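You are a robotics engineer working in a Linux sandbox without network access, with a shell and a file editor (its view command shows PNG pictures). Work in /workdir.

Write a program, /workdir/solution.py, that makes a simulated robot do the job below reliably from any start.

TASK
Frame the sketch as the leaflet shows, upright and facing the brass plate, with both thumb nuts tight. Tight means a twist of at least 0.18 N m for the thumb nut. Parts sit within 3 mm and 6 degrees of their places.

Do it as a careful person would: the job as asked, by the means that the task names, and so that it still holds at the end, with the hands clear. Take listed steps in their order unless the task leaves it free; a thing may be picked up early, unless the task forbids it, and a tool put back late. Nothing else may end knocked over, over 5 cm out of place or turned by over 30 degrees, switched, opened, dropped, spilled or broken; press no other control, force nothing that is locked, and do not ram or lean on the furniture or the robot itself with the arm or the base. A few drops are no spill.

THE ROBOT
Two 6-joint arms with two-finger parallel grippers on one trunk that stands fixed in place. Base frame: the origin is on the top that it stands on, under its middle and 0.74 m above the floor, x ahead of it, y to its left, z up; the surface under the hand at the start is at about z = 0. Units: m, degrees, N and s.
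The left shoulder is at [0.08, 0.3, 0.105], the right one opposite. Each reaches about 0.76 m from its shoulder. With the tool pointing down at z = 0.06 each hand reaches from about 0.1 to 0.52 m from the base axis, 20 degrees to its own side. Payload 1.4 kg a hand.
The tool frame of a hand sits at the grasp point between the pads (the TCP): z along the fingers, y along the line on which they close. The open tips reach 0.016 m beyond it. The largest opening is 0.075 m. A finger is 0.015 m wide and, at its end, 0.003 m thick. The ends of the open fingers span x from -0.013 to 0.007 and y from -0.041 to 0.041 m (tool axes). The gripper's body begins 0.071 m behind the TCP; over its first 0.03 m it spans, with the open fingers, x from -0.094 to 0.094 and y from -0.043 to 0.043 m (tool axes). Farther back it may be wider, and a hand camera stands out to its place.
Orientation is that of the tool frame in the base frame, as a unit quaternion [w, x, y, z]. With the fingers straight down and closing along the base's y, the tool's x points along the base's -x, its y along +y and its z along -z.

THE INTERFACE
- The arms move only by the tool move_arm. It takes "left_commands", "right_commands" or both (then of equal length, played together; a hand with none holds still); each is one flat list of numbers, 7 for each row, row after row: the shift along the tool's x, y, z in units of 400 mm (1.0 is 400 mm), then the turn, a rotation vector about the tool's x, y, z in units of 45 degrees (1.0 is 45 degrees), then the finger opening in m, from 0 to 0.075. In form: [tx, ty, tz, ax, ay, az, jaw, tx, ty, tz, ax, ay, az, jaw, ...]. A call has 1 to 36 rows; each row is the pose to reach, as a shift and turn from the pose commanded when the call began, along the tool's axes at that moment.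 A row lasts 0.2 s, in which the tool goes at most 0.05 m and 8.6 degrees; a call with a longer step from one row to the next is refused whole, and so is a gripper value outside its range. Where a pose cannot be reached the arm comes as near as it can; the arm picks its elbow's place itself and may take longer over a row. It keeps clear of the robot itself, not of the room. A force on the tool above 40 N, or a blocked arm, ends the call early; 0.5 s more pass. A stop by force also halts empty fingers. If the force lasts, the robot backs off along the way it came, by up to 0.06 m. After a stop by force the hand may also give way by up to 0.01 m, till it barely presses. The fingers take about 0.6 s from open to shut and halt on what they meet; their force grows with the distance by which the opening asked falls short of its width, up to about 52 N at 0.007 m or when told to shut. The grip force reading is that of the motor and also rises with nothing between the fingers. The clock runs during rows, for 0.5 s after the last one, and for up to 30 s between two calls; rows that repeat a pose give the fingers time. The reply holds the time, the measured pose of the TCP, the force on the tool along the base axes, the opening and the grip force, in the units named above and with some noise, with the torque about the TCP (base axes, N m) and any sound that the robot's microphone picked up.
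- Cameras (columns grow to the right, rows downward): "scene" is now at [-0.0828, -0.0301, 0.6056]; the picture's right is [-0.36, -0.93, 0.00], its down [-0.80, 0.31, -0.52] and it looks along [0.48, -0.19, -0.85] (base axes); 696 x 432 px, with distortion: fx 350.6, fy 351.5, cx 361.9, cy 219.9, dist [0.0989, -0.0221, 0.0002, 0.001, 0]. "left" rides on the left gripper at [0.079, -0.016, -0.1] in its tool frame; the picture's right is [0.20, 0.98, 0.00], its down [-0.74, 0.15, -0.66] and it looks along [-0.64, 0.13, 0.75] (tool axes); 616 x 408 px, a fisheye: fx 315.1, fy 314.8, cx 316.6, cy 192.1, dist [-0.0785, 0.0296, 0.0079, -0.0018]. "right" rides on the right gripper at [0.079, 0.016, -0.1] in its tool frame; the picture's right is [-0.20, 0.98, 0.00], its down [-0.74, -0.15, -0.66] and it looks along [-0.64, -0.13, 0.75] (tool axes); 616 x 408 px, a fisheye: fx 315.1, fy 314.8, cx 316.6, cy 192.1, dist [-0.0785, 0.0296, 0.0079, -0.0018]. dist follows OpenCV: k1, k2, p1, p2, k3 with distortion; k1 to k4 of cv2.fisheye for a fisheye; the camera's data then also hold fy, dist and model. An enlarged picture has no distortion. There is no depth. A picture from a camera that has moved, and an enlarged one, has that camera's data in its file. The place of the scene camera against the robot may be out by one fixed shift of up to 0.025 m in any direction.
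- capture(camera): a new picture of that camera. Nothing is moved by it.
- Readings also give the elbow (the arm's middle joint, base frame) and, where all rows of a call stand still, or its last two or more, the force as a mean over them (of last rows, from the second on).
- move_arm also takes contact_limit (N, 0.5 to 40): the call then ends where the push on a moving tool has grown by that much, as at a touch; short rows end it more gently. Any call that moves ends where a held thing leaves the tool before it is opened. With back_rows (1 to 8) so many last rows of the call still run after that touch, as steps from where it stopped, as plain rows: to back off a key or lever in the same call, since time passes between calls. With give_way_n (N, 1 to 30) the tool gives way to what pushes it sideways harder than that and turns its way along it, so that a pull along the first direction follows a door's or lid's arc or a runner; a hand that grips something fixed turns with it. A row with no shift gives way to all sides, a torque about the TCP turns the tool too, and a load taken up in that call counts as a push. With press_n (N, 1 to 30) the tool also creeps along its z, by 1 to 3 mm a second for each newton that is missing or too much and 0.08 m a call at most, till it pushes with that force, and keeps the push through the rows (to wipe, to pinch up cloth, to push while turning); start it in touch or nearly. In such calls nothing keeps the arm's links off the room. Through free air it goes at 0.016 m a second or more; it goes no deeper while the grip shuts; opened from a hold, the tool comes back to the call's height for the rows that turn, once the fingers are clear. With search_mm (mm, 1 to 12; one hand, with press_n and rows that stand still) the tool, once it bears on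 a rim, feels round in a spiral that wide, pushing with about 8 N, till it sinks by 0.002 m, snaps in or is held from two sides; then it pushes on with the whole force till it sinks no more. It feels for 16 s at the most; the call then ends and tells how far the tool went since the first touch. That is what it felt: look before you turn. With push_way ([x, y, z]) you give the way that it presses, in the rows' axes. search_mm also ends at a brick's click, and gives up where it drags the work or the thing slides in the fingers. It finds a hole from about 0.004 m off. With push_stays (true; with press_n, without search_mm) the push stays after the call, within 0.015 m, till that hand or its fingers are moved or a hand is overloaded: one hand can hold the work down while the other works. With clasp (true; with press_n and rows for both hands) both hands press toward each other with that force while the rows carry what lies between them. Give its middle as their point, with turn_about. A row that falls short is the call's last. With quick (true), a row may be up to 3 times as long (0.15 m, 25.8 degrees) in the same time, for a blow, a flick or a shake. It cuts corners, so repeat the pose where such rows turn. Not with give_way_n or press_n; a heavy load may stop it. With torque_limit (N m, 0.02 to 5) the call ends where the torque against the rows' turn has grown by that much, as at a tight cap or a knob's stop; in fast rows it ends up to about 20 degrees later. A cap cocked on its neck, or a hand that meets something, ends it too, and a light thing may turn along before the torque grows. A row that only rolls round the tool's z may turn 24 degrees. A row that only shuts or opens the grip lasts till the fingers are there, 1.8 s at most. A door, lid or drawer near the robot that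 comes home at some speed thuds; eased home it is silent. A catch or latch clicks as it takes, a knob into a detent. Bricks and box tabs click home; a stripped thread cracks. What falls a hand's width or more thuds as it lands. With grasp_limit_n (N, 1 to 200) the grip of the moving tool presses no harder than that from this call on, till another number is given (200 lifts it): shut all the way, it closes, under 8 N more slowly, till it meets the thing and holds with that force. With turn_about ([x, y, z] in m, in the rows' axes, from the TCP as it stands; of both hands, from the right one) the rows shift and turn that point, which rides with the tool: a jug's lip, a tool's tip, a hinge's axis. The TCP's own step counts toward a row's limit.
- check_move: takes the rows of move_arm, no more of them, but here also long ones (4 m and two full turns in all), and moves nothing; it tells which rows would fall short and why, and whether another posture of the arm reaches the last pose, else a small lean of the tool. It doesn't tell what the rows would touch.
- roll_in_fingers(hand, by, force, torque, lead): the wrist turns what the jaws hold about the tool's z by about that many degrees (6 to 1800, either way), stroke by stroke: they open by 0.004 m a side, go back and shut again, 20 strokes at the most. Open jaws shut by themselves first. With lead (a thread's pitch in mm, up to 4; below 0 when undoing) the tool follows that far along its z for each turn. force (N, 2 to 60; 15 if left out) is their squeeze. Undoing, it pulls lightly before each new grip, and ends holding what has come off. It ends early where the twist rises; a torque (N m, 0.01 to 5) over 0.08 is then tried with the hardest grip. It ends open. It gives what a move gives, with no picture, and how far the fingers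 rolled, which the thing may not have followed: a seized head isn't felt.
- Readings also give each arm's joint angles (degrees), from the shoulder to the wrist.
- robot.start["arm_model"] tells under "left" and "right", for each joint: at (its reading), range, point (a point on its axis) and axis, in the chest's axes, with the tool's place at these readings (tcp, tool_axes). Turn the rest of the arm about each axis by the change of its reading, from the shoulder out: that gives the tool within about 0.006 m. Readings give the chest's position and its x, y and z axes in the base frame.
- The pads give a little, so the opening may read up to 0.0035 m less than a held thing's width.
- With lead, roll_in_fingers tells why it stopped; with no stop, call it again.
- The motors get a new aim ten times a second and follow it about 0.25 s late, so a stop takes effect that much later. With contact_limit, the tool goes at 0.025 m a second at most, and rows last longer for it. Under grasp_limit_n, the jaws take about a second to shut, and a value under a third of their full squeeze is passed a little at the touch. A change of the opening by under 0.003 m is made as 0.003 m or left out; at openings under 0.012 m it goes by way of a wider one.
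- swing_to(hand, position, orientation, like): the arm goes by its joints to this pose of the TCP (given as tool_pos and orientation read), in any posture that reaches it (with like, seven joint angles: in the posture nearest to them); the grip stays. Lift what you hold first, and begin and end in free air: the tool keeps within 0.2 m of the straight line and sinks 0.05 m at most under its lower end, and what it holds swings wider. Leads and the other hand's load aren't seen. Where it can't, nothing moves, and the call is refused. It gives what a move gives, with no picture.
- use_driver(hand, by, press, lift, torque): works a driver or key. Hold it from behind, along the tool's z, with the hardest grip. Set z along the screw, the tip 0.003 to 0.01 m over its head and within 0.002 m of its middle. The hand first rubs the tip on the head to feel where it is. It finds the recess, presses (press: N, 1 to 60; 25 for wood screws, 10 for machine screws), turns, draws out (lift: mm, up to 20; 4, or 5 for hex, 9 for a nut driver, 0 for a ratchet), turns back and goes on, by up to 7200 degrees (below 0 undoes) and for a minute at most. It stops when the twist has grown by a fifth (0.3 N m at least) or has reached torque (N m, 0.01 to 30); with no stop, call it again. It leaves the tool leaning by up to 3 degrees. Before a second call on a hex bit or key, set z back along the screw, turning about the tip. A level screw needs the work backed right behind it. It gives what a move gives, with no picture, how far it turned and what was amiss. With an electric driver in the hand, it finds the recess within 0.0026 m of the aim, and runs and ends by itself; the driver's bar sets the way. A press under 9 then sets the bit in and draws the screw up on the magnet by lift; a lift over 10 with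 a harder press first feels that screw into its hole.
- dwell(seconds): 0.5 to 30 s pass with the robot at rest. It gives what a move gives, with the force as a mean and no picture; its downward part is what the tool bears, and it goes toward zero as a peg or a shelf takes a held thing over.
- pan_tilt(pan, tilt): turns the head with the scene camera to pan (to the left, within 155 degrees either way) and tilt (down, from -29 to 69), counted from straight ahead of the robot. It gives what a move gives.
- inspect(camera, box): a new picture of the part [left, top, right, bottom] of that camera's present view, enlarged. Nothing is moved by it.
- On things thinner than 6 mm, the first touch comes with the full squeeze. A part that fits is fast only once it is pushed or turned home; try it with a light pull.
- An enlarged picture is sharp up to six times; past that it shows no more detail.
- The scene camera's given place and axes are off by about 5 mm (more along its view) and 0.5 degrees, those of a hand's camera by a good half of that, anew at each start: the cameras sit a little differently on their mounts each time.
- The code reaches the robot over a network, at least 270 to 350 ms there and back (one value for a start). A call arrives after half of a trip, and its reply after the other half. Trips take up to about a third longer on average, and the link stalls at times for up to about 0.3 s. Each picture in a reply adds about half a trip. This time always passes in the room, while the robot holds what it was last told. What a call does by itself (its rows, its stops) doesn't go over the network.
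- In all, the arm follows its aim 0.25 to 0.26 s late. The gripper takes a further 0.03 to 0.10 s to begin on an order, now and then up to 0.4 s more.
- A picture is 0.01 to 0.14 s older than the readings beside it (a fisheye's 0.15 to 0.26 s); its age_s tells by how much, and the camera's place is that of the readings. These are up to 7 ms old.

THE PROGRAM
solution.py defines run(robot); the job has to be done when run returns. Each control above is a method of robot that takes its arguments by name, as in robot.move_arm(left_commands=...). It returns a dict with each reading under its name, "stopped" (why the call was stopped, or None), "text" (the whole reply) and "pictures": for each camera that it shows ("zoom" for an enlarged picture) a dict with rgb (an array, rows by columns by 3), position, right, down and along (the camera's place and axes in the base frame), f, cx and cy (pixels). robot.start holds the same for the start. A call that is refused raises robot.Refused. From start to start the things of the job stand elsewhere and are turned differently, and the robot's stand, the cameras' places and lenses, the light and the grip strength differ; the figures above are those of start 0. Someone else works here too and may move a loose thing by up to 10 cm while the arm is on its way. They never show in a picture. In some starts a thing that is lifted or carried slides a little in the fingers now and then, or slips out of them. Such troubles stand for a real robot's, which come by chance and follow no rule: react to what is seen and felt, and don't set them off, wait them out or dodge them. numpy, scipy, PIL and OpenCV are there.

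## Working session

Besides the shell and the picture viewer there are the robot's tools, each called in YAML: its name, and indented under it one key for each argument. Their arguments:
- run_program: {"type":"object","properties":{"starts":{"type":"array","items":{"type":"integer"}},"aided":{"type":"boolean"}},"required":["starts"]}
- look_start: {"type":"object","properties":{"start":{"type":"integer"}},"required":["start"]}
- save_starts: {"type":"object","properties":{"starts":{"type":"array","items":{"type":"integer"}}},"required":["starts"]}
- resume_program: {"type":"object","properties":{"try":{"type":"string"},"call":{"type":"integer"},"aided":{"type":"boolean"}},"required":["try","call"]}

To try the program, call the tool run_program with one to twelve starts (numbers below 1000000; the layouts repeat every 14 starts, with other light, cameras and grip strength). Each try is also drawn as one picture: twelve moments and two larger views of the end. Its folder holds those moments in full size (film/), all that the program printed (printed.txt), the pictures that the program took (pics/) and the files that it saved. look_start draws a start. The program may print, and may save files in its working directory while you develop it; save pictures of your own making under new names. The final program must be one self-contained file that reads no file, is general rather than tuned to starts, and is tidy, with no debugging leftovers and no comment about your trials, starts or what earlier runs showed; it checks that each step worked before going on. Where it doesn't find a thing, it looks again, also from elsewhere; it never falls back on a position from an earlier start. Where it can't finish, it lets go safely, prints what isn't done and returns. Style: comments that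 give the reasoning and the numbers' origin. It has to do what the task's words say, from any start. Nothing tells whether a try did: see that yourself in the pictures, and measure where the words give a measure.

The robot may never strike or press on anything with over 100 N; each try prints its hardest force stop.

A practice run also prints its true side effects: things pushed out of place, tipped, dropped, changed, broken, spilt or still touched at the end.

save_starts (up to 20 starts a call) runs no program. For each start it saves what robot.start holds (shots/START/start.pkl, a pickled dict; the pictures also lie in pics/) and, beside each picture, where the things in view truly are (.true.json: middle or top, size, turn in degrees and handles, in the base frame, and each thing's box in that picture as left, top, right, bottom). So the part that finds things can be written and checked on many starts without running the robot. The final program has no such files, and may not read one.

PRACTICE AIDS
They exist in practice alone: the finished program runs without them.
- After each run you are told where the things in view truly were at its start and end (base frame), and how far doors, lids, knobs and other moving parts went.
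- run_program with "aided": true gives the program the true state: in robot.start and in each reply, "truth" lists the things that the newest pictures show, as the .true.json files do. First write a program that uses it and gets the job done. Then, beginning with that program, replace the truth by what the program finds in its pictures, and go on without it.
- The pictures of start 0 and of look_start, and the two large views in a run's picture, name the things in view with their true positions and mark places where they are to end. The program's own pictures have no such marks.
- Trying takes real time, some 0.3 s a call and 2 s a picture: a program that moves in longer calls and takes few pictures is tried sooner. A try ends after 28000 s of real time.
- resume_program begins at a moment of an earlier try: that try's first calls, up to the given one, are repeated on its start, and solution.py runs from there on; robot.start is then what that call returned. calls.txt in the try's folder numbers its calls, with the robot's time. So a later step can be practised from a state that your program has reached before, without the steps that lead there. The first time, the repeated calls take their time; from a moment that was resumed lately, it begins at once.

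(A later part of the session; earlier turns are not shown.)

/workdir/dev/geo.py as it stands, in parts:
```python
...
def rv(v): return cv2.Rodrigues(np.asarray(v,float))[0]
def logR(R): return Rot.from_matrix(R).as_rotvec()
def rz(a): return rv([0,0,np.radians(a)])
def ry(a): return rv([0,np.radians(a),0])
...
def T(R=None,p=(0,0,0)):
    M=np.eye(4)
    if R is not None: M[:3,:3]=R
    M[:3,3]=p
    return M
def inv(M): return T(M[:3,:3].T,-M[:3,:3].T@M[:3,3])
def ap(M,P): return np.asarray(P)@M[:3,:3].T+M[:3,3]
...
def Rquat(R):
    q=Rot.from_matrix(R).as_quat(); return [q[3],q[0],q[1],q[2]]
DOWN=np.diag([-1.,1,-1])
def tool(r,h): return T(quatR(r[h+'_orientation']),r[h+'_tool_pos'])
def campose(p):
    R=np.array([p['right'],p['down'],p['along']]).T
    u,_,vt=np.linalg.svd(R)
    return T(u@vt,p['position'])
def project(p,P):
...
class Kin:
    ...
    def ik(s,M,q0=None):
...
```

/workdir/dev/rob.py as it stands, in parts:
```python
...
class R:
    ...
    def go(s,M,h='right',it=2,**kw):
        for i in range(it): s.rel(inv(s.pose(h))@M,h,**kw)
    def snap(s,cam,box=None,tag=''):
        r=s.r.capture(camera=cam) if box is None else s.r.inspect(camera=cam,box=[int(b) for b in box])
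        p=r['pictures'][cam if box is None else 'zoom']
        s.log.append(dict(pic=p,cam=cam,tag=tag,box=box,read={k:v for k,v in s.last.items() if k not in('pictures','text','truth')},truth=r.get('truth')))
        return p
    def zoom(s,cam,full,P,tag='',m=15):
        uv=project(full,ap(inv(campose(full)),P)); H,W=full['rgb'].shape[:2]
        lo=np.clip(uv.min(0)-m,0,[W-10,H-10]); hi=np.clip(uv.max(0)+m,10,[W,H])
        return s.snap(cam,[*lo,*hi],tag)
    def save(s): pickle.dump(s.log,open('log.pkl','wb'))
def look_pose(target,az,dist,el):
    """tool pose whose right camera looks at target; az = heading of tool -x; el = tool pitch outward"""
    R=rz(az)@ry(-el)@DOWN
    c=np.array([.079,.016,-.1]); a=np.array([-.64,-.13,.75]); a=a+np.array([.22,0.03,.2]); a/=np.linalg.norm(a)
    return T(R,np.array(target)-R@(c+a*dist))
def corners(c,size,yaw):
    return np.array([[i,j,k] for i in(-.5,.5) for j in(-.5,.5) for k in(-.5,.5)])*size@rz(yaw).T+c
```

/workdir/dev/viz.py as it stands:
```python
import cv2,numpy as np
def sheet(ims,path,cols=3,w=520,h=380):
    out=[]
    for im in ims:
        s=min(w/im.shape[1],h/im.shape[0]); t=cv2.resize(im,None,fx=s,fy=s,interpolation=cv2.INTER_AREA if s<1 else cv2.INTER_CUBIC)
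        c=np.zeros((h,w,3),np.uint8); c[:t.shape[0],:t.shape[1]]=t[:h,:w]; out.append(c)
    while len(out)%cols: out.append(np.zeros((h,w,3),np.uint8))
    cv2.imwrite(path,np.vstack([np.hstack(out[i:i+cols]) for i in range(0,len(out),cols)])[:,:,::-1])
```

View /tmp/a.png

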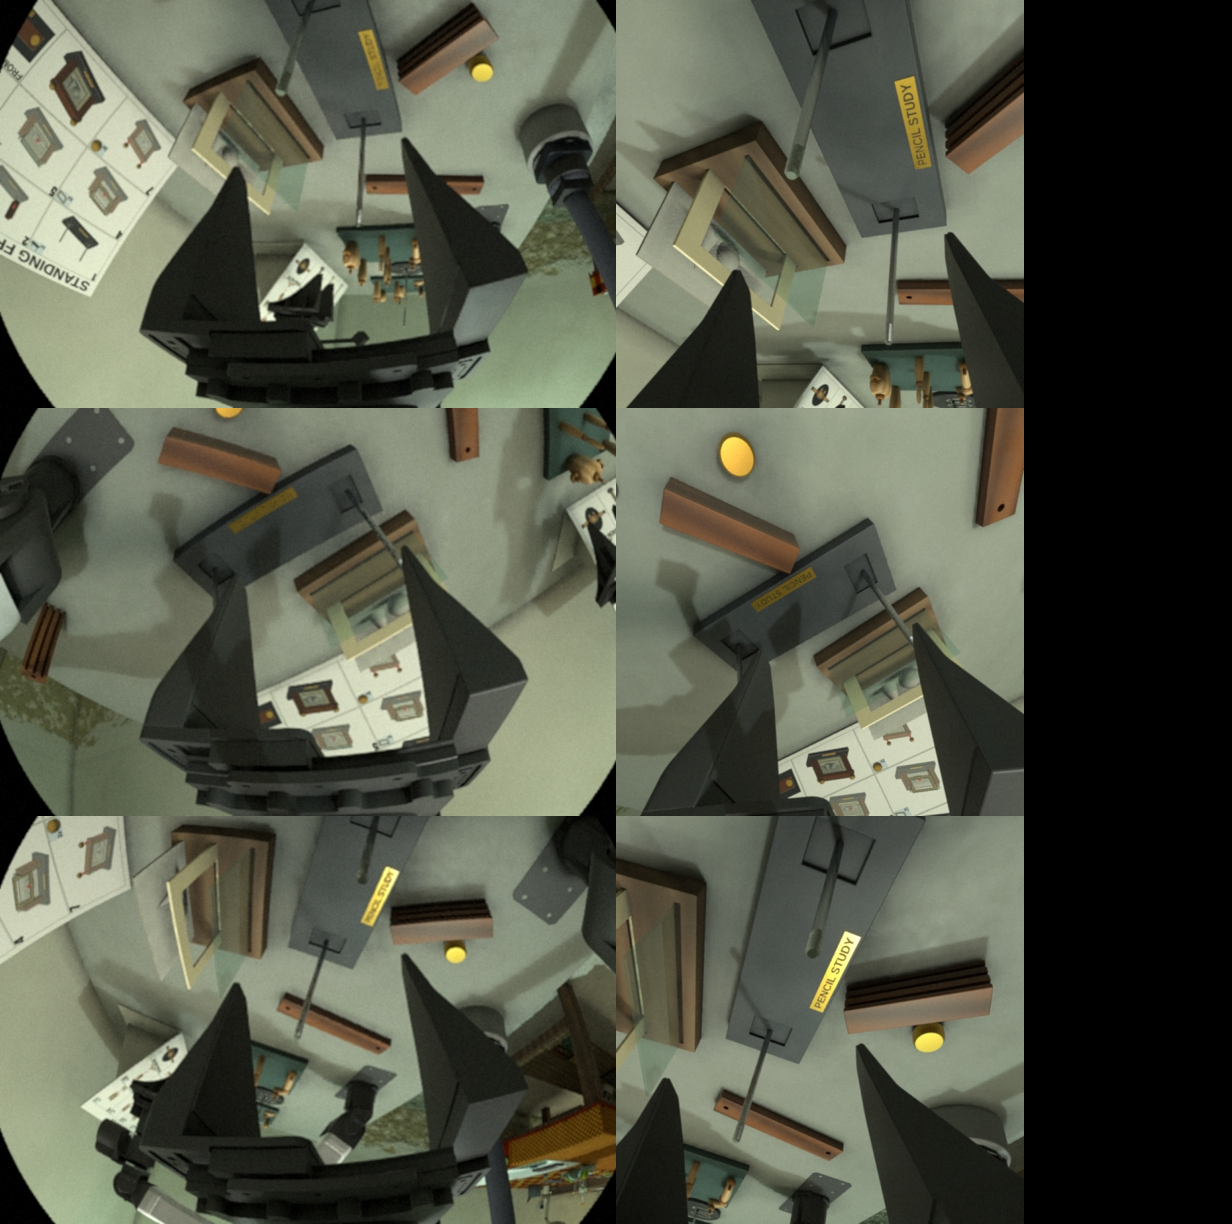

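```bash
cd /workdir; cat > solution.py <<'EOF'
import sys; sys.path.insert(0,'/workdir/dev')
from rob import *
def run(robot):
    r=R(robot); k=r.kin['right']
    full=robot.start['pictures']['scene']
    r.go(T(ry(-30)@DOWN,[.36,-.295,.22]),it=1)
    def visit(tag,c,views,size):
        for az,el,d in views:
            M=look_pose(c,az,d,el)
            q,e=k.ik(M)
            try:
                r.last=robot.swing_to(hand='right',position=M[:3,3].tolist(),orientation=[float(x) for x in Rquat(M[:3,:3])],like=[float(x) for x in np.insert(q,2,0)])
            except robot.Refused as ex:
                print('refused',tag,az,el,d,np.round(q),ex); continue
            r.last=robot.dwell(seconds=.5)
            print(tag,az,el,d,np.round(M[:3,3],3))
            full=r.snap('right',tag=tag)
            for s in size: r.zoom('right',full,corners(c,s,0),tag+'z',m=5)
    visit('side',[.221,-.051,.102],[(60,0,.2),(60,-10,.19),(100,0,.2)],[[.06,.06,.01]])
    visit('side2',[.108,-.141,.102],[(70,0,.2),(40,-10,.2)],[[.06,.06,.01]])
    visit('rod',[.20,-.128,.135],[(50,30,.19),(60,10,.19)],[[.04,.04,.04]])
    visit('pocket',[.20,-.128,.016],[(50,10,.31),(90,10,.31)],[[.06,.06,.01]])
    visit('rack',[.337,-.147,.05],[(30,10,.28),(85,10,.28),(60,20,.3)],[[.13,.17,.1]])
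    visit('nut',[.26,-.418,.009],[(-30,20,.3),(-30,0,.2),(-30,0,.16),(-30,20,.15)],[[.05,.05,.02]])
    visit('nut',[.26,-.418,.009],[(-30,20,.3)],[[.05,.05,.02]])
    visit('rail',[.168,.085,.007],[(70,10,.3),(30,10,.3)],[[.19,.1,.014]])
    r.save()
EOF
```

```text
(no output)
```

run_program:
  starts: [12]
  aided: true

```text
start 12: the program ran to its end; ended at 49 s after 59 calls; force stops 0; side effects: none; picture: runs/005_start12/film.png
truly, at the start (base frame, m): frame base middle [0.201, -0.204, 0.073], turned -89.0 degrees; frame side middle [0.221, -0.051, 0.051], turned 113.0 degrees; frame side middle [0.108, -0.141, 0.051], turned -176.0 degrees; ball and cone sketch middle [0.377, -0.148, 0.053], turned -93.0 degrees; window mount middle [0.337, -0.147, 0.053], turned -93.0 degrees; acrylic pane middle [0.297, -0.145, 0.053], turned -93.0 degrees; top rail middle [0.168, 0.085, 0.007], turned 21.0 degrees; thumb nut middle [0.356, -0.273, 0.009], turned -49.0 degrees; thumb nut middle [0.26, -0.418, 0.009], turned 142.0 degrees; manikin chest middle [0.301, 0.26, 0.05], turned -90.0 degrees; manikin thigh middle [0.301, 0.375, 0.05], turned -90.0 degrees; manikin forearm middle [0.231, 0.297, 0.052], turned -90.0 degrees; manikin shin middle [0.238, 0.375, 0.05], turned -90.0 degrees; manikin forearm middle [0.231, 0.227, 0.052], turned -90.0 degrees; sheet rack middle [0.335, -0.147, 0.012], turned -93.0 degrees; peg board middle [0.233, 0.3, 0.021], turned -90.0 degrees
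truly, at the end (base frame, m): frame base middle [0.201, -0.204, 0.073], turned -89.0 degrees; frame side middle [0.221, -0.051, 0.051], turned 113.0 degrees; frame side middle [0.108, -0.141, 0.051], turned -176.0 degrees; ball and cone sketch middle [0.377, -0.148, 0.053], turned -93.0 degrees; window mount middle [0.337, -0.147, 0.053], turned -93.0 degrees; acrylic pane middle [0.297, -0.145, 0.053], turned -93.0 degrees; top rail middle [0.168, 0.085, 0.007], turned 21.0 degrees; thumb nut middle [0.356, -0.273, 0.009], turned -49.0 degrees; manikin chest middle [0.301, 0.26, 0.05], turned -90.0 degrees; manikin thigh middle [0.301, 0.375, 0.05], turned -90.0 degrees; manikin forearm middle [0.231, 0.297, 0.052], turned -90.0 degrees; manikin shin middle [0.238, 0.375, 0.05], turned -90.0 degrees; peg board middle [0.233, 0.3, 0.021], turned -90.0 degrees; manikin leaflet middle [0.519, 0.49, 0.133], turned -90.0 degrees; manikin upper arm middle [0.163, 0.263, 0.033], turned -90.0 degrees; manikin stand middle [0.2, 0.49, 0.086], turned -90.0 degrees
refused side 60 0 0.2 [58. 17. 72. 91. 90. -2.] it found no way there; nothing moved
refused side 60 -10 0.19 [ 58.  31.  57. 102.  90.  -2.] it found no way there; nothing moved
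refused side 100 0 0.2 [ 63.  14.  76.  91.  90. -37.] it found no way there; nothing moved
refused side2 70 0 0.2 [ 73. -12. 102.  90.  90.   3.] it found no way there; nothing moved
refused side2 40 -10 0.2 [63. -3. 97. 95. 86. 22.] it found no way there; nothing moved
rod 50 30 0.19 [ 0.176 -0.153  0.199]
rod 60 10 0.19 [ 0.193 -0.136  0.207]
pocket 50 10 0.31 [ 0.14  -0.178  0.188]
refused pocket 90 10 0.31 [ 41. -22. 107.  89.  82. -49.] it found no way there; nothing moved
rack 30 10 0.28 [ 0.28  -0.168  0.197]
rack 85 10 0.28 [ 0.321 -0.206  0.197]
rack 60 20 0.3 [ 0.277 -0.226  0.198]
nut -30 20 0.3 [ 0.181 -0.358  0.157]
nut -30 0 0.2 [ 0.26  -0.415  0.091]
nut -30 0 0.16 [ 0.272 -0.426  0.055]
nut -30 20 0.15 [ 0.264 -0.422  0.05 ]
nut -30 20 0.3 [ 0.181 -0.358  0.157]
rail 70 10 0.3 [0.132 0.022 0.17 ]
rail 30 10 0.3 [0.1  0.06 0.17]
```

```bash
cd /workdir; python3 -c "
import sys; sys.path.insert(0,'dev')
from viz import *; import pickle
L=pickle.load(open('runs/005_start12/log.pkl','rb'))
Z=[l for l in L if l['tag'].endswith('z')]
print([(l['tag'],l['pic']['f'],l['pic']['rgb'].shape[:2]) for l in Z])
sheet([Z[i]['pic']['rgb'] for i in (0,1,2,3,4,5,8,9,11)],'/tmp/a.png',cols=3,w=500,h=500)
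"
```

```text
[('rodz', 1387.1, (616, 616)), ('rodz', 1374.6, (616, 616)), ('pocketz', 1840.8, (616, 616)), ('rackz', 576.9, (616, 616)), ('rackz', 655.7, (616, 616)), ('rackz', 625.3, (616, 616)), ('nutz', 2101.8, (616, 616)), ('nutz', 1402.6, (616, 616)), ('nutz', 1088.2, (616, 616)), ('nutz', 1015.3, (616, 616)), ('nutz', 2064.0, (616, 616)), ('railz', 673.6, (616, 616)), ('railz', 840.7, (616, 616))]
```

View /tmp/a.png

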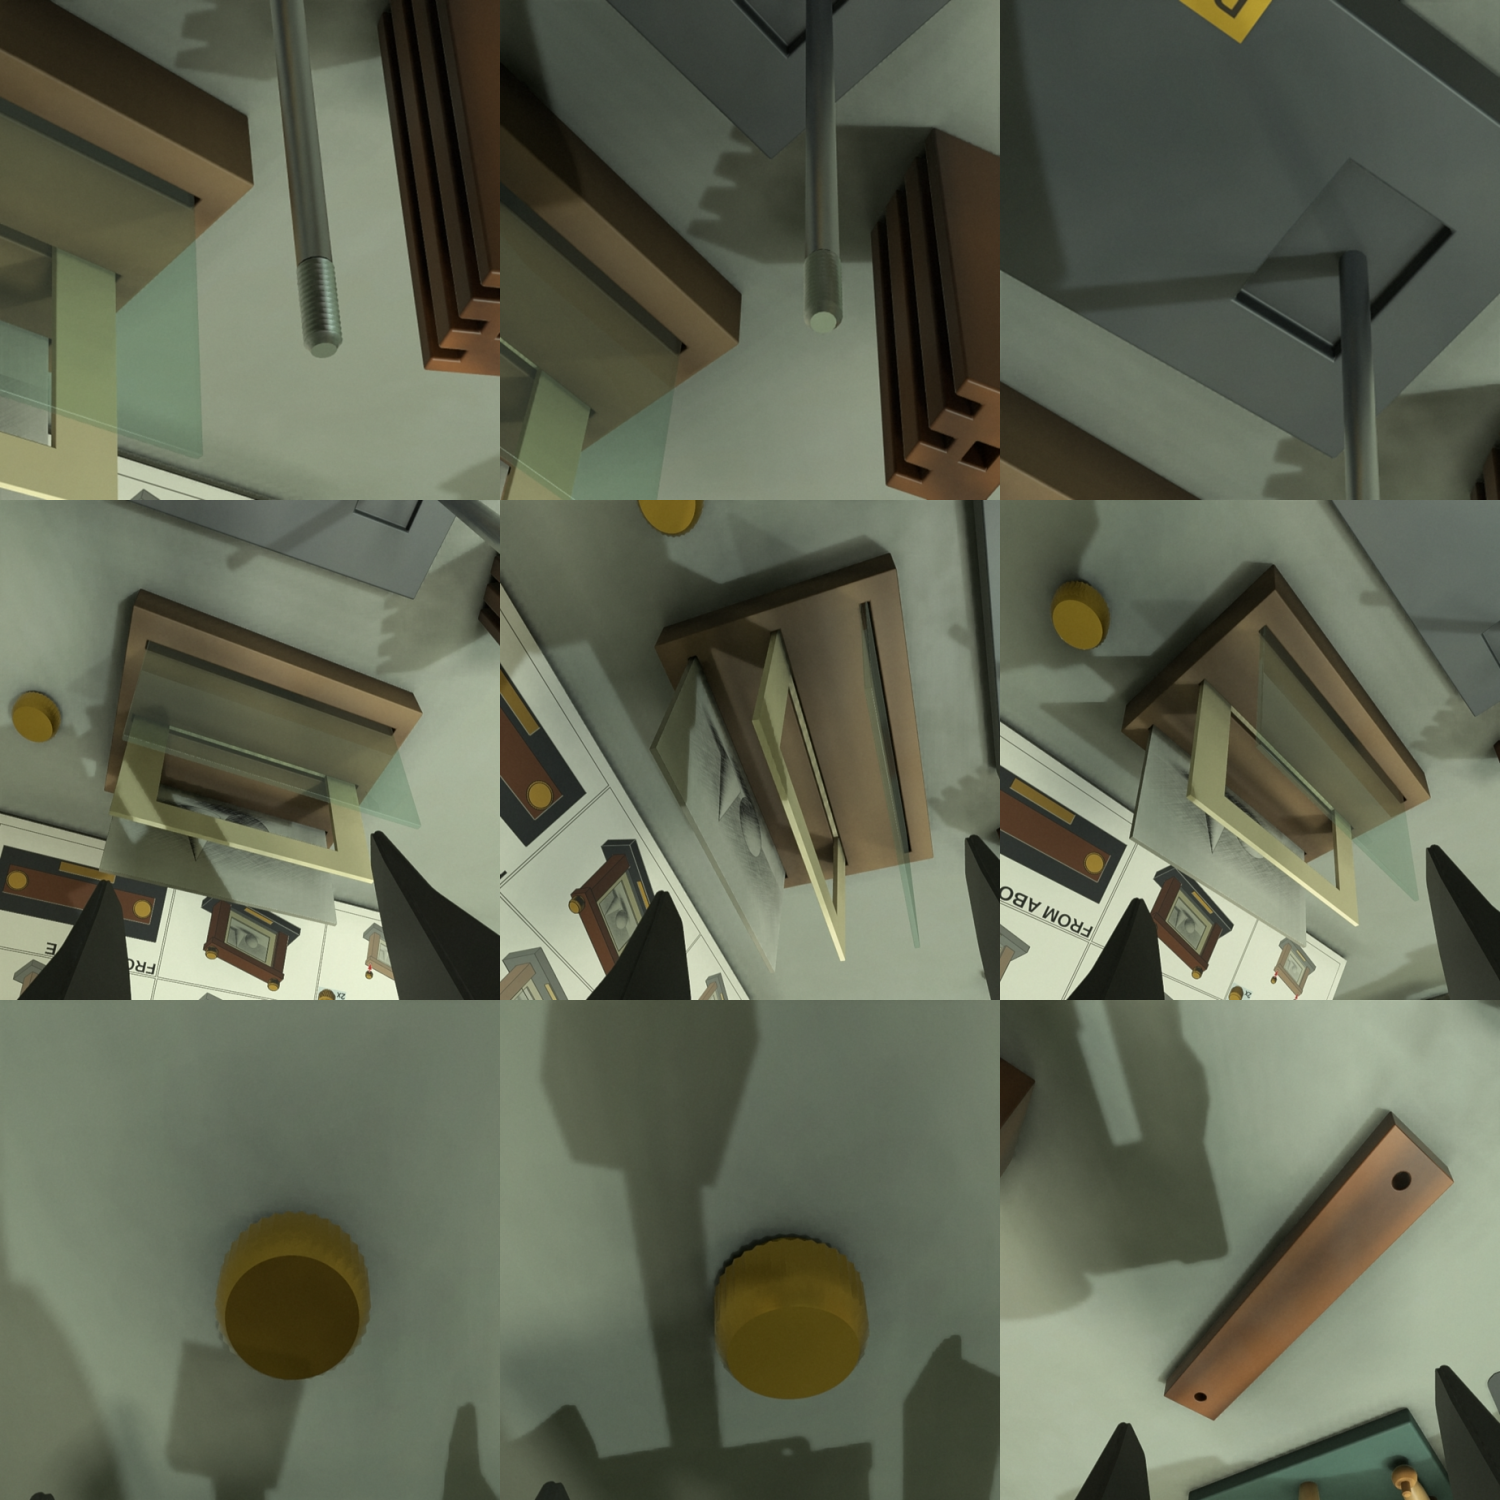

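```bash
cd /workdir; cat > dev/trk.py <<'EOF'
from geo import *
from scipy.optimize import least_squares
from scipy.ndimage import gaussian_filter1d
X,Y,Z=np.eye(3)
class Shape:
    def __init__(s): s.e=[]; s.solids=[]; s.cyl=[]
    def edge(s,a,b,n1,n2=None): s.e.append(np.array([a,b,n1,n1 if n2 is None else n2],float))
    def prism(s,poly,z0,z1,bottom=True):
        n=len(poly); P=np.array(poly,float)
        N=[]
        for i in range(n):
            d=P[(i+1)%n]-P[i]; d/=np.linalg.norm(d); N.append(np.array([d[1],-d[0],0]))
        for i in range(n):
            a,b=P[i],P[(i+1)%n]
            s.edge([*a,z1],[*b,z1],N[i],Z)
            if bottom: s.edge([*a,z0],[*b,z0],N[i],-Z)
            if np.cross(N[i-1],N[i])[2]>0: s.edge([*a,z0],[*a,z1],N[i-1],N[i])
    def solid(s,lo,hi): s.solids.append(np.array([lo,hi],float))
    def box(s,lo,hi,bottom=True):
        s.prism([(lo[0],lo[1]),(hi[0],lo[1]),(hi[0],hi[1]),(lo[0],hi[1])],lo[2],hi[2],bottom); s.solid(lo,hi)
    def rect(s,x0,x1,y0,y1,z):
        P=[(x0,y0,z),(x1,y0,z),(x1,y1,z),(x0,y1,z)]
        for i in range(4): s.edge(P[i-1],P[i],Z)
    def circle(s,c,r,n=16):
        a=np.arange(n+1)*2*np.pi/n; r=r/np.cos(np.pi/n/1.5)
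        P=np.array(c)+r*np.c_[np.cos(a),np.sin(a),0*a]
        for i in range(n): s.edge(P[i],P[i+1],Z)
    def edges(s,eye):
        E=list(s.e)
        for (x,y,r,z0,z1) in s.cyl:
            d=np.array([eye[0]-x,eye[1]-y,0]); L=np.linalg.norm(d); d/=L; t=np.cross(Z,d); c=min(r/L,1)
            for g in (-1,1):
                o=np.array([x,y,0])+r*(c*d+g*np.sqrt(1-c*c)*t)
                E.append(np.array([o+z0*Z,o+z1*Z,d,d]))
        return np.array(E)
def hidden(P,eye,solids,eps=2e-4):
    h=np.zeros(len(P),bool); d=eye-P; d=np.where(np.abs(d)<1e-9,1e-9,d)
    for lo,hi in solids:
        a=(lo+eps-P)/d; b=(hi-eps-P)/d
        t0=np.minimum(a,b).max(1); t1=np.maximum(a,b).min(1)
        h|=(t1>np.maximum(t0,0))&(t0<1)
    return h
def samples(shape,pic,M,step=8,mask=None):
    eye=inv(M)[:3,3]; E=shape.edges(eye)
    vis=(((eye-E[:,0])*E[:,2]).sum(1)>0)|(((eye-E[:,0])*E[:,3]).sum(1)>0)
    L=np.linalg.norm(project(pic,ap(M,E[:,0]))-project(pic,ap(M,E[:,1])),axis=1)
    idx=[];fr=[]
    for i in np.nonzero(vis&(L>4))[0]:
        n=int(np.clip(L[i]/step,1,200)); idx+=[i]*n; fr+=list((np.arange(n)+.5)/n)
    idx=np.array(idx,int); fr=np.array(fr)
    P=E[idx,0]+(E[idx,1]-E[idx,0])*fr[:,None]; D=E[idx,1]-E[idx,0]; D/=np.linalg.norm(D,axis=1)[:,None]
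    uv=project(pic,ap(M,P)); t=project(pic,ap(M,P+D*1e-4))-uv; t/=np.linalg.norm(t,axis=1)[:,None]+1e-12
    H,W=pic['rgb'].shape[:2]
    ok=(uv>4).all(1)&(uv<[W-5,H-5]).all(1)&~hidden(P,eye,shape.solids)&(ap(M,P)[:,2]>.01)
    return idx[ok],fr[ok],P[ok],uv[ok],t[ok]
def search(pic,uv,t,R,sig=1.0):
    im=pic.setdefault('flt',pic['rgb'].astype(np.float32))
    n=np.c_[-t[:,1],t[:,0]]; o=np.arange(-R-3,R+3.01,.5)
    prof=0
    for a in (-3,-1.5,0,1.5,3):
        g=(uv+a*t)[:,None]+o[None,:,None]*n[:,None]
        prof=prof+cv2.remap(im,g[...,0].astype(np.float32),g[...,1].astype(np.float32),cv2.INTER_LINEAR,borderMode=cv2.BORDER_REPLICATE)/5
    G=np.linalg.norm(gaussian_filter1d(prof,2*sig,axis=1,order=1),axis=2)*2
    pk=np.zeros_like(G,bool); pk[:,1:-1]=(G[:,1:-1]>=G[:,:-2])&(G[:,1:-1]>G[:,2:]); pk&=np.abs(o)<=R
    S=np.where(pk,np.minimum(G,12)*np.exp(-.5*(o/(.7*R))**2),0); j=np.clip(S.argmax(1),1,len(o)-2); i=np.arange(len(uv))
    a,b,c=G[i,j-1],G[i,j],G[i,j+1]
    off=o[j]+.5*np.clip(.5*(a-c)/np.minimum(a-2*b+c,-1e-6),-.5,.5)
    return n,off,np.where(S[i,j]>0,b,0)
def bump(M,d): return M@T(rv(d[3:]),d[:3])
def fit(shape,pic,M,Rs=(25,18,12,8,5,3,2,2)):
    for R in Rs:
        idx,fr,P,uv,t=samples(shape,pic,M)
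        n,off,g=search(pic,uv,t,R,sig=max(1,R/10))
        tgt=uv+n*off[:,None]; w=np.clip(g/4,0,1)
        f=lambda d: w*((project(pic,ap(bump(M,d),P))-tgt)*n).sum(1)
        res=least_squares(f,np.zeros(6),loss='cauchy',f_scale=max(.4,R/8),x_scale=[.001]*3+[.01]*3,max_nfev=15)
        M=bump(M,res.x)
    r=res.fun/np.maximum(w,1e-6)
    return M,dict(idx=idx,fr=fr,tgt=tgt,n=n,w=w,inl=np.mean((np.abs(r)<.8)&(w>.4)),med=np.median(np.abs(r[w>.4])))
def draw(im,shape,pic,M,col=(0,255,0),k=1):
    _,_,_,uv,_=samples(shape,pic,M,step=3)
    for u in uv: cv2.circle(im,tuple(np.round(((u+.5)*k-.5)*16).astype(int)),8,col,-1,cv2.LINE_AA,4)
    return im
def shapefit(make,p0,pics,Ms,fixed=(),rounds=3,R=(6,3,2)):
    """bundle: shape parameters + a pose per picture"""
    p=np.array(p0,float); free=[i for i in range(len(p)) if i not in fixed]; Ms=list(Ms)
    for rr in R:
        sh=make(p); obs=[]
        for pic,M in zip(pics,Ms):
            idx,fr,P,uv,t=samples(sh,pic,M); n,off,g=search(pic,uv,t,rr); obs.append((idx,fr,uv+n*off[:,None],n,np.clip(g/5,0,1)))
        for it in range(6):
            Hs=0;bs=0;st=[]; sh=make(p); shs=[]
            for i in free:
                q=p.copy(); q[i]+=1e-3; shs.append(make(q))
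            for pic,M,(idx,fr,tgt,n,w) in zip(pics,Ms,obs):
                def res(sh,M2):
                    E=sh.edges(inv(M)[:3,3]); P=E[idx,0]+(E[idx,1]-E[idx,0])*fr[:,None]
                    return ((project(pic,ap(M2,P))-tgt)*n).sum(1)
                r=res(sh,M); W=w/(1+(r/(rr/5))**2)
                A=np.array([(res(sh,bump(M,d*1e-6))-r)/1e-6 for d in np.eye(6)]).T
                B=np.array([(res(s2,M)-r)/1e-3 for s2 in shs]).T
                AA=np.linalg.inv(A.T@(W[:,None]*A)+np.eye(6)); AB=A.T@(W[:,None]*B); Ar=A.T@(W*r)
                Hs=Hs+B.T@(W[:,None]*B)-AB.T@AA@AB; bs=bs+B.T@(W*r)-AB.T@AA@Ar; st.append((AA,AB,Ar))
            dp=-np.linalg.solve(Hs+1e-2*np.eye(len(free)),bs); p[free]+=dp
            Ms=[bump(M,-AA@(Ar+AB@dp)) for M,(AA,AB,Ar) in zip(Ms,st)]
    return p,Ms
def base_shape(p):
    L,W,H,rx_,rr,px0,px1,py,bx,by0,by1,top=np.array(p)/1000
    s=Shape(); s.box([-L/2,-W/2,0],[L/2,W/2,H])
    for g in(-1,1):
        s.cyl.append((g*rx_,0,rr,H+.003,.125)); s.rect(g*px0,g*px1,-py,py,H)
        s.circle([g*rx_,0,top],.0019,8)
    s.rect(-bx,bx,by0,by1,H+.0005)
    return s
EOF
cat > dev/f1.py <<'EOF'
import sys; sys.path.insert(0,'dev')
from trk import *; from viz import *; import pickle, json
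def load(f):
    p=json.load(open(f+'.json')); p['rgb']=cv2.imread(f+'.png')[:,:,::-1].copy(); return p
p=load('runs/002_start2/pics/013_zoom'); 
M=inv(campose(p))@T(rz(97),[.167,-.143,0])
P0=[210,80,16,76,2.8,63,89,19,32,-37,-25,145]
sh=base_shape(P0)
a=draw(p['rgb'].copy(),sh,p,M,(255,0,0))
M,i=fit(sh,p,M,(40,30,25,18,12,8,5)); print(i['inl'])
a=draw(a,sh,p,M)
q,Ms=shapefit(base_shape,P0,[p],[M],fixed=(0,),R=(8,6,4,2)); print(np.round(q,2))
b=draw(p['rgb'].copy(),base_shape(q),p,Ms[0])
sheet([a,b],'/tmp/a.png',2,700,440)
EOF
python3 dev/f1.py
```

```text
0.7153465346534653
[210.    79.51  18.41  77.25   1.3   63.15  88.72  19.01  35.   -37.18
 -25.24 152.69]
```

View /tmp/a.png

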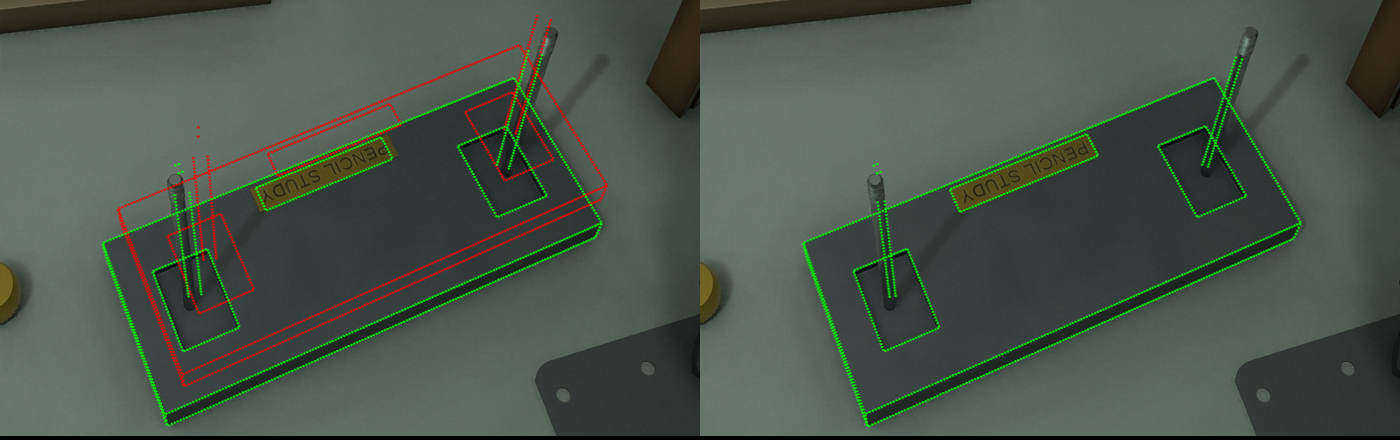

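```bash
cd /workdir; cat > dev/f2.py <<'EOF'
import sys; sys.path.insert(0,'dev')
from trk import *; from viz import *; import pickle, json
def load(f):
    p=json.load(open(f+'.json')); p['rgb']=cv2.imread(f+'.png')[:,:,::-1].copy(); return p
p=load('runs/002_start2/pics/013_zoom'); 
M=inv(campose(p))@T(rz(97),[.167,-.143,0])
P0=[210,80,18,79,2.7,63,89,19,35,-37,-25,145]
sh=base_shape(P0)
M,i=fit(sh,p,M,(40,30,25,18,12,8,5)); print(i['inl'])
pics=[p];Ms=[M]
L=pickle.load(open('runs/004_start0/log.pkl','rb'))
B=T(rz(-89),[.248,-.14,0]); ims=[]
for k in range(0,len(L),2):
    f,z=L[k]['pic'],L[k+1]['pic']
    M0=inv(campose(f))@B; best=None
    for a in np.arange(-3,3.1,1.5):
      for b in np.arange(-3,3.1,1.5):
        if best and best[1]['inl']>.6: continue
        M,i=fit(sh,f,T(rx(a)@ry(b))@M0,(10,6,4,2))
        if best is None or i['inl']>best[1]['inl']: best=(M,i)
    M,i=fit(sh,z,best[0],(6,4,2))
    D=campose(f)@M@inv(B)
    print(k//2,round(best[1]['inl'],2),round(i['inl'],2),np.round(np.degrees(logR(D[:3,:3])),2),np.round(1000*(ap(B@inv(M),[0,0,0])-f['position']),1))
    if i['inl']>.5: pics.append(z);Ms.append(M)
    L[k]['M']=M; L[k]['inl']=i['inl']
q,Ms=shapefit(base_shape,P0,pics,Ms,fixed=(0,),R=(5,3,2)); print(np.round(q,2))
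sheet([draw(p['rgb'].copy(),base_shape(q),p,M) for p,M in list(zip(pics,Ms))[:6]],'/tmp/a.png',3,500,500)
pickle.dump([(l['M'],l['inl']) for l in L[::2]],open('/tmp/f2.pkl','wb'))
EOF
time python3 dev/f2.py
```

```text
0.8486352357320099
0 0.7 0.85 [-3.93  1.38  1.24] [-10.8   0.1  -5.6]
1 0.82 0.8 [-3.83  2.96  0.99] [-8.5 -2.3 -6. ]
2 0.83 0.93 [-3.69  0.48  1.35] [-12.    2.7  -0.1]
3 0.89 0.9 [-4.27  0.23  1.23] [-14.7   3.   -5.1]
4 0.85 0.82 [-3.77 -0.93  1.09] [-16.9   5.2   2.9]
5 0.88 0.91 [-3.63  0.55  1.08] [-13.2   3.1  -0.1]
6 0.78 0.83 [-3.93 -0.86  1.02] [-16.5   4.5   5.3]
7 0.84 0.85 [-3.97  0.22  0.99] [-14.5   3.1   3.2]
8 0.93 0.87 [-3.87  0.55  0.91] [-14.9   3.   -2. ]
9 0.78 0.9 [-4.19  1.44  0.97] [-11.   -0.6  -4.5]
10 0.9 0.84 [-3.87  0.28  1.14] [-14.8   3.2  -2.1]
11 0.82 0.77 [-4.12 -0.63  1.78] [-14.4  -3.1 -10.1]
12 0.55 0.66 [-4.69 -0.83  0.35] [-17.7   1.5  -1.3]
13 0.81 0.9 [-4.15  0.15  1.36] [-14.1   0.3  -8.4]
14 0.94 0.87 [-4.15 -0.3   1.24] [-16.3   4.1  -4.3]
15 0.91 0.9 [-3.75  0.19  0.83] [-13.4   2.7   3. ]
16 0.93 0.84 [-4.22  1.47  0.67] [-13.6   1.8  -3.3]
17 0.67 0.62 [0.52 2.3  0.87] [-4.3 15.4  5.5]
18 0.77 0.81 [-3.96  0.31  1.12] [-12.5   2.5   7. ]
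19 0.75 0.69 [-2.93 -0.34  1.16] [-0.   4.3  6.8]
20 0.88 0.87 [-4.04 -0.5   1.25] [-15.    4.6   4.5]
21 0.86 0.87 [-3.88  1.41  0.97] [-11.3   0.8  -5.3]
22 0.85 0.85 [-3.8   0.74  1.52] [-12.4   1.4  -5.3]
23 0.64 0.51 [-3.6   0.88  1.49] [-16.2 -11.4 -10.4]
24 0.91 0.71 [-5.  -0.1  0.4] [-16.9   0.8  -7.6]
25 0.87 0.86 [-3.88  0.38  1.05] [-13.6   3.   -4.2]
26 0.9 0.84 [-3.91  0.03  1.08] [-15.7   4.4  -2.2]
27 0.88 0.76 [-4.66 -0.15  0.58] [-17.    1.6  -2.8]
28 0.81 0.83 [-3.91 -0.68  0.71] [-16.9   3.7   3.1]
29 0.9 0.86 [-4.06  0.59  0.78] [-12.9   2.4  -4.4]
[210.    79.9   17.47  79.13   2.69  63.34  88.77  18.65  35.13 -36.79
 -24.57 143.27]
real	0m15.510s
user	0m15.117s
sys	0m0.438s
```

View /tmp/a.png

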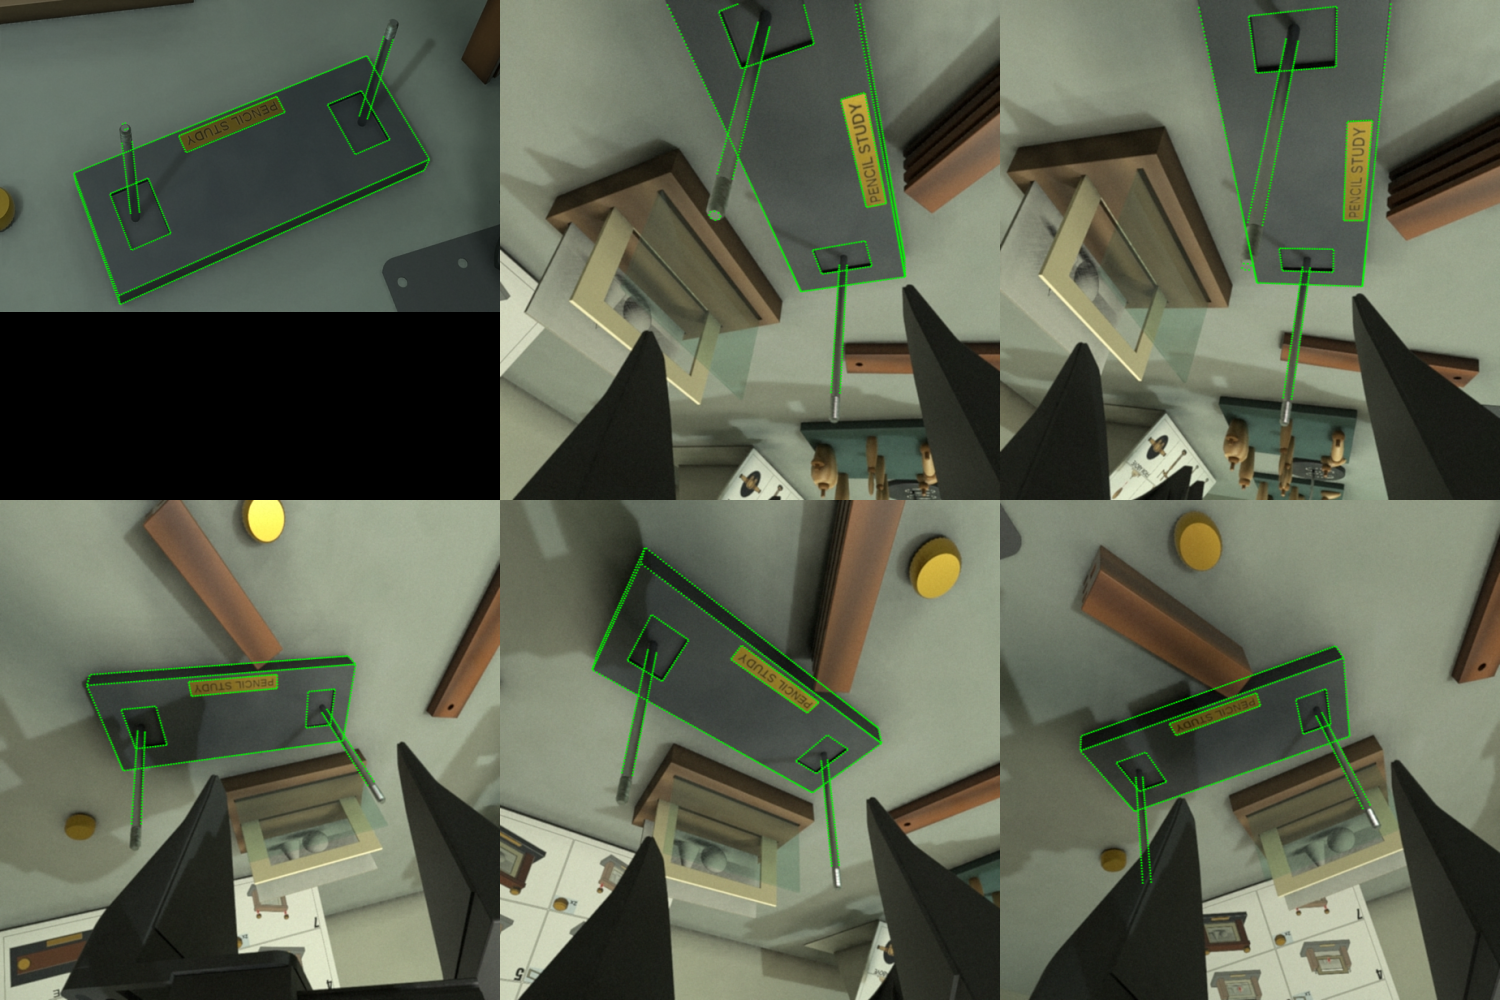

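```bash
cd /workdir; cat > dev/f3.py <<'EOF'
import sys; sys.path.insert(0,'dev')
from trk import *; import pickle
np.set_printoptions(suppress=True,linewidth=200,precision=2)
L=pickle.load(open('runs/004_start0/log.pkl','rb'))[::2]; F=pickle.load(open('/tmp/f2.pkl','rb'))
kin=Kin(pickle.load(open('shots/0/start.pkl','rb'))['arm_model']['right'])
D=[]
for k,(l,(M,inl)) in enumerate(zip(L,F)):
    if k in (17,19,23,12): continue
    q=np.array(l['read']['right_joint angles'])[[0,1,3,4,5,6]]
    Tt=tool(l['read'],'right'); qq,_=kin.ik(Tt,q); qc,_=kin.ik(l['cmd'],q)
    D.append((qq,Tt,inv(Tt)@campose(l['pic']),M,np.sign(qc-qq)))
    if k<3: print(q-qq, (inv(Tt)@campose(l['pic']))[:3,3]*1000)
def grav(q):
    M,J,P=kin.fk(q,True); A=J[3:].T
    cs=[(1,(P[1]+P[2])/2,1.4),(2,(P[2]+P[3])/2,1.0),(3,P[4],.45),(4,P[5],.4),(5,ap(M,[-.03,0,-.09]),.8)]
    return np.array([sum(np.cross(c-P[j],[0,0,-9.81*m])@A[j] for i,c,m in cs if i>=j) for j in range(6)])
G=[grav(d[0]) for d in D]; print(np.mean(G,0),np.std(G,0))
def res(x,use):
    out=[]
    B=T(rz(-89+x[0]),[.248+x[1]/1e3,-.14+x[2]/1e3,0])
    for (q,Tt,C,M,s),g in zip(D,G):
        dq=x[3:9]+(x[15:21]*g if 'g' in use else 0)+(x[21:27]*s if 'b' in use else 0)
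        W=kin.fk(q+dq)@inv(kin.fk(q))@Tt@C@T(rv(np.radians(x[12:15])),x[9:12]/1e3)
        E=inv(W)@B@inv(M)
        out+=list(E[:3,3]*1e3)+list(np.degrees(logR(E[:3,:3]))*4)
    return np.r_[out,x[:3]/.5,x[3:9]/3,x[9:12]/3,x[12:15]/.3,x[15:]/2]
for use in ('','g','b','gb'):
    r=least_squares(res,np.zeros(27),args=(use,),loss='soft_l1')
    e=r.fun[:len(D)*6].reshape(-1,6)/[1,1,1,4,4,4]
    print(use,'rms',e.std(0),'med',np.median(abs(e),0)); print('  base',r.x[:3],'off',r.x[3:9],'cam',r.x[9:15],'\n  g',r.x[15:21],'b',r.x[21:])
EOF
python3 dev/f3.py
```

```text
[-0.01 -0.08  0.05 -0.01 -0.06 -0.02] [  78.75   16.57 -100.31]
[-0.04  0.04 -0.1   0.04 -0.08 -0.12] [  78.79   16.13 -100.61]
[ 0.03 -0.1   0.05 -0.05 -0.01  0.07] [  79.09   16.47 -100.47]
[ 0.    2.07  5.56  0.6  -0.02  0.  ] [0.   1.21 0.08 0.14 0.11 0.02]
 rms [1.03 1.26 1.31 0.25 0.17 0.23] med [0.65 0.61 0.68 0.12 0.1  0.12]
  base [ 0.16 11.1   0.53] off [-0.3  -1.36  2.29 -4.02 -2.49  1.27] cam [-1.92  2.21 -7.12 -0.05 -0.23 -0.11] 
  g [0. 0. 0. 0. 0. 0.] b [0. 0. 0. 0. 0. 0.]
g rms [1.16 1.29 0.63 0.24 0.18 0.2 ] med [0.83 0.8  0.35 0.09 0.14 0.12]
  base [0.46 8.57 0.39] off [ 0.13 -2.35  0.49 -4.67 -2.4   1.38] cam [-1.94  3.43 -8.52  0.1  -0.22 -0.1 ] 
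  g [-0.    0.23  0.43  0.68  0.84  0.28] b [0. 0. 0. 0. 0. 0.]
b rms [1.   1.3  1.23 0.21 0.18 0.18] med [0.65 0.67 0.71 0.08 0.12 0.08]
  base [ 0.21 10.15  0.49] off [-0.13 -1.53  2.52 -4.12 -2.43  1.38] cam [-1.92  2.63 -7.74 -0.04 -0.19 -0.09] 
  g [-0. -0.  0.  0. -0. -0.] b [-0.1   0.11 -0.06 -0.02 -0.08 -0.05]
gb rms [1.15 1.3  0.63 0.24 0.18 0.17] med [0.8  0.68 0.29 0.1  0.11 0.05]
  base [0.54 7.87 0.37] off [ 0.23 -2.4   0.66 -4.85 -2.36  1.41] cam [-1.91  3.76 -9.16  0.09 -0.18 -0.08] 
  g [-0.    0.22  0.44  0.84  0.72  0.09] b [-0.1   0.03 -0.04 -0.04 -0.07 -0.05]
```

```bash
cd /workdir; cat >> dev/f3.py <<'EOF'
print('----')
def res2(x,use):
    out=[]
    B=T(rz(-89+x[0]),[.248+x[1]/1e3,-.14+x[2]/1e3,0])
    for (q,Tt,C,M,s),g in zip(D,G):
        dq=x[3:9]+x[15:21]*g+x[21:27]*s
        if 's' in use: dq=dq+x[27:33]*(q-[45,-20,105,80,90,0])/57
        W=kin.fk(q+dq)@inv(kin.fk(q))@Tt@C@T(rv(np.radians(x[12:15])),x[9:12]/1e3)
        if 'm' in use: W=T(None,[.06,-.3,0])@T(rv(np.radians([x[33],x[34],0])),[0,0,x[35]/1e3])@T(None,[-.06,.3,0])@W
        if 'z' in use: M=T(M[:3,:3],M[:3,3]*(1+x[36]/100))
        E=inv(W)@B@inv(M)
        out+=list(E[:3,3]*1e3)+list(np.degrees(logR(E[:3,:3]))*4)
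    return np.r_[out,x[:3]/[.5,5,5],x[3:9]/6,x[9:12]/6,x[12:15]/.6,x[15:]/4]
for use in ('','s','m','z','smz'):
    r=least_squares(res2,np.zeros(37),args=(use,),loss='soft_l1',f_scale=.5)
    e=r.fun[:len(D)*6].reshape(-1,6)/[1,1,1,4,4,4]
    print(use,'rms',e.std(0),'med',np.median(abs(e),0)); print('  base',r.x[:3],'off',r.x[3:9],'cam',r.x[9:15],'\n  g',r.x[15:21],'b',r.x[21:27],'s',r.x[27:33],'m',r.x[33:])
print(e)
EOF
python3 dev/f3.py | sed -n '/----/,$p'
```

```text
----
 rms [0.89 1.37 0.43 0.21 0.15 0.15] med [0.51 0.81 0.32 0.07 0.09 0.06]
  base [-0.   16.47  4.23] off [-0.54 -0.52 -0.22 -3.41 -2.49  1.2 ] cam [-1.96 -0.59 -2.67  0.04 -0.23 -0.11] 
  g [ 0.    0.15  0.12 -0.09  0.35  0.56] b [-0.11  0.04  0.05 -0.05 -0.07 -0.05] s [0. 0. 0. 0. 0. 0.] m [0. 0. 0. 0.]
s rms [0.79 1.29 0.36 0.18 0.13 0.16] med [0.64 0.57 0.25 0.07 0.06 0.07]
  base [-0.   16.08  4.44] off [-0.46  1.59 -2.6  -3.46 -2.5   1.28] cam [-1.88 -0.61 -2.95  0.09 -0.28 -0.14] 
  g [ 0.   -0.65  0.55 -0.16  1.1  -0.96] b [-0.11  0.02  0.01 -0.04 -0.06 -0.02] s [ 0.11  6.8   1.52  0.83  0.63 -0.1 ] m [0. 0. 0. 0.]
m rms [0.74 1.15 0.44 0.18 0.12 0.13] med [0.57 0.41 0.22 0.11 0.08 0.04]
  base [-0.01  6.11  5.04] off [-0.3  -0.04 -0.85 -3.3  -3.37  1.76] cam [-1.65 -1.64 -1.48  0.39 -0.23 -0.12] 
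  g [-0.    0.22  0.27  0.54  2.39  0.09] b [-0.12  0.04  0.02 -0.03 -0.1  -0.04] s [-0. -0.  0.  0. -0.  0.] m [ 0.34 -1.93  0.33  0.  ]
z rms [0.79 1.24 0.47 0.21 0.16 0.15] med [0.57 0.39 0.27 0.08 0.08 0.08]
  base [ 0.03 12.79  1.55] off [-0.58 -1.81  1.25 -4.86 -2.49  1.14] cam [-1.73  1.36  2.39  0.05 -0.21 -0.1 ] 
  g [-0.    0.15  0.34  0.01  0.37  0.94] b [-0.11  0.05  0.04 -0.05 -0.06 -0.06] s [0. 0. 0. 0. 0. 0.] m [ 0.    0.    0.   -3.46]
smz rms [0.62 1.14 0.41 0.15 0.11 0.13] med [0.38 0.39 0.3  0.06 0.06 0.04]
  base [-0.    3.04  2.52] off [-0.46  1.58 -1.08 -4.61 -3.45  1.62] cam [-1.4   0.88  0.95  0.41 -0.21 -0.1 ] 
  g [-0.   -0.95  0.72  0.85  2.78  0.03] b [-0.13  0.01  0.01 -0.05 -0.09 -0.04] s [ 0.13  8.89 -1.32  0.02  0.65 -0.01] m [ 0.06 -1.71 -0.99 -2.79]
[[-0.52  0.52  0.35  0.04  0.07 -0.02]
 [ 0.25 -2.57  0.4  -0.28 -0.08 -0.23]
 [ 0.23  0.49  0.37  0.08 -0.01  0.01]
 [ 0.3  -0.27 -0.11  0.04 -0.06  0.2 ]
 [ 0.96 -0.12 -0.    0.   -0.16 -0.01]
 [ 0.61  0.32  0.83 -0.03  0.    0.04]
 [-0.33  0.06 -0.57 -0.05  0.02 -0.08]
 [-0.71 -0.23  0.31 -0.08  0.18 -0.01]
 [ 0.42 -0.51  0.14 -0.12  0.    0.16]
 [-0.16 -0.14 -0.08 -0.06  0.02 -0.38]
 [ 0.42 -0.33  0.51 -0.09 -0.09  0.04]
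 [ 0.5  -0.58 -0.08 -0.01 -0.05 -0.08]
 [-0.18 -0.46 -0.48 -0.19  0.16 -0.06]
 [ 0.6  -0.26 -0.14  0.12 -0.15  0.02]
 [-0.28  0.58  0.56  0.05  0.22  0.04]
 [ 0.72  1.89 -0.99  0.03 -0.24  0.03]
 [-1.07 -0.24  0.22 -0.06  0.15 -0.03]
 [-0.17 -0.09 -0.52  0.06 -0.03 -0.01]
 [-0.34  0.45 -0.23  0.04  0.05 -0.06]
 [-0.15  1.23 -0.41  0.13  0.03 -0.03]
 [-1.78 -3.02 -0.29 -0.24  0.07  0.14]
 [-0.01  2.66 -0.12  0.43 -0.07 -0.03]
 [ 0.99 -0.05  0.55  0.07 -0.19  0.  ]
 [-0.81 -0.14 -0.14 -0.02  0.01  0.3 ]
 [-0.23  0.1  -0.02  0.03  0.05 -0.1 ]
 [-0.02  1.91 -0.02  0.32  0.04  0.11]]
```

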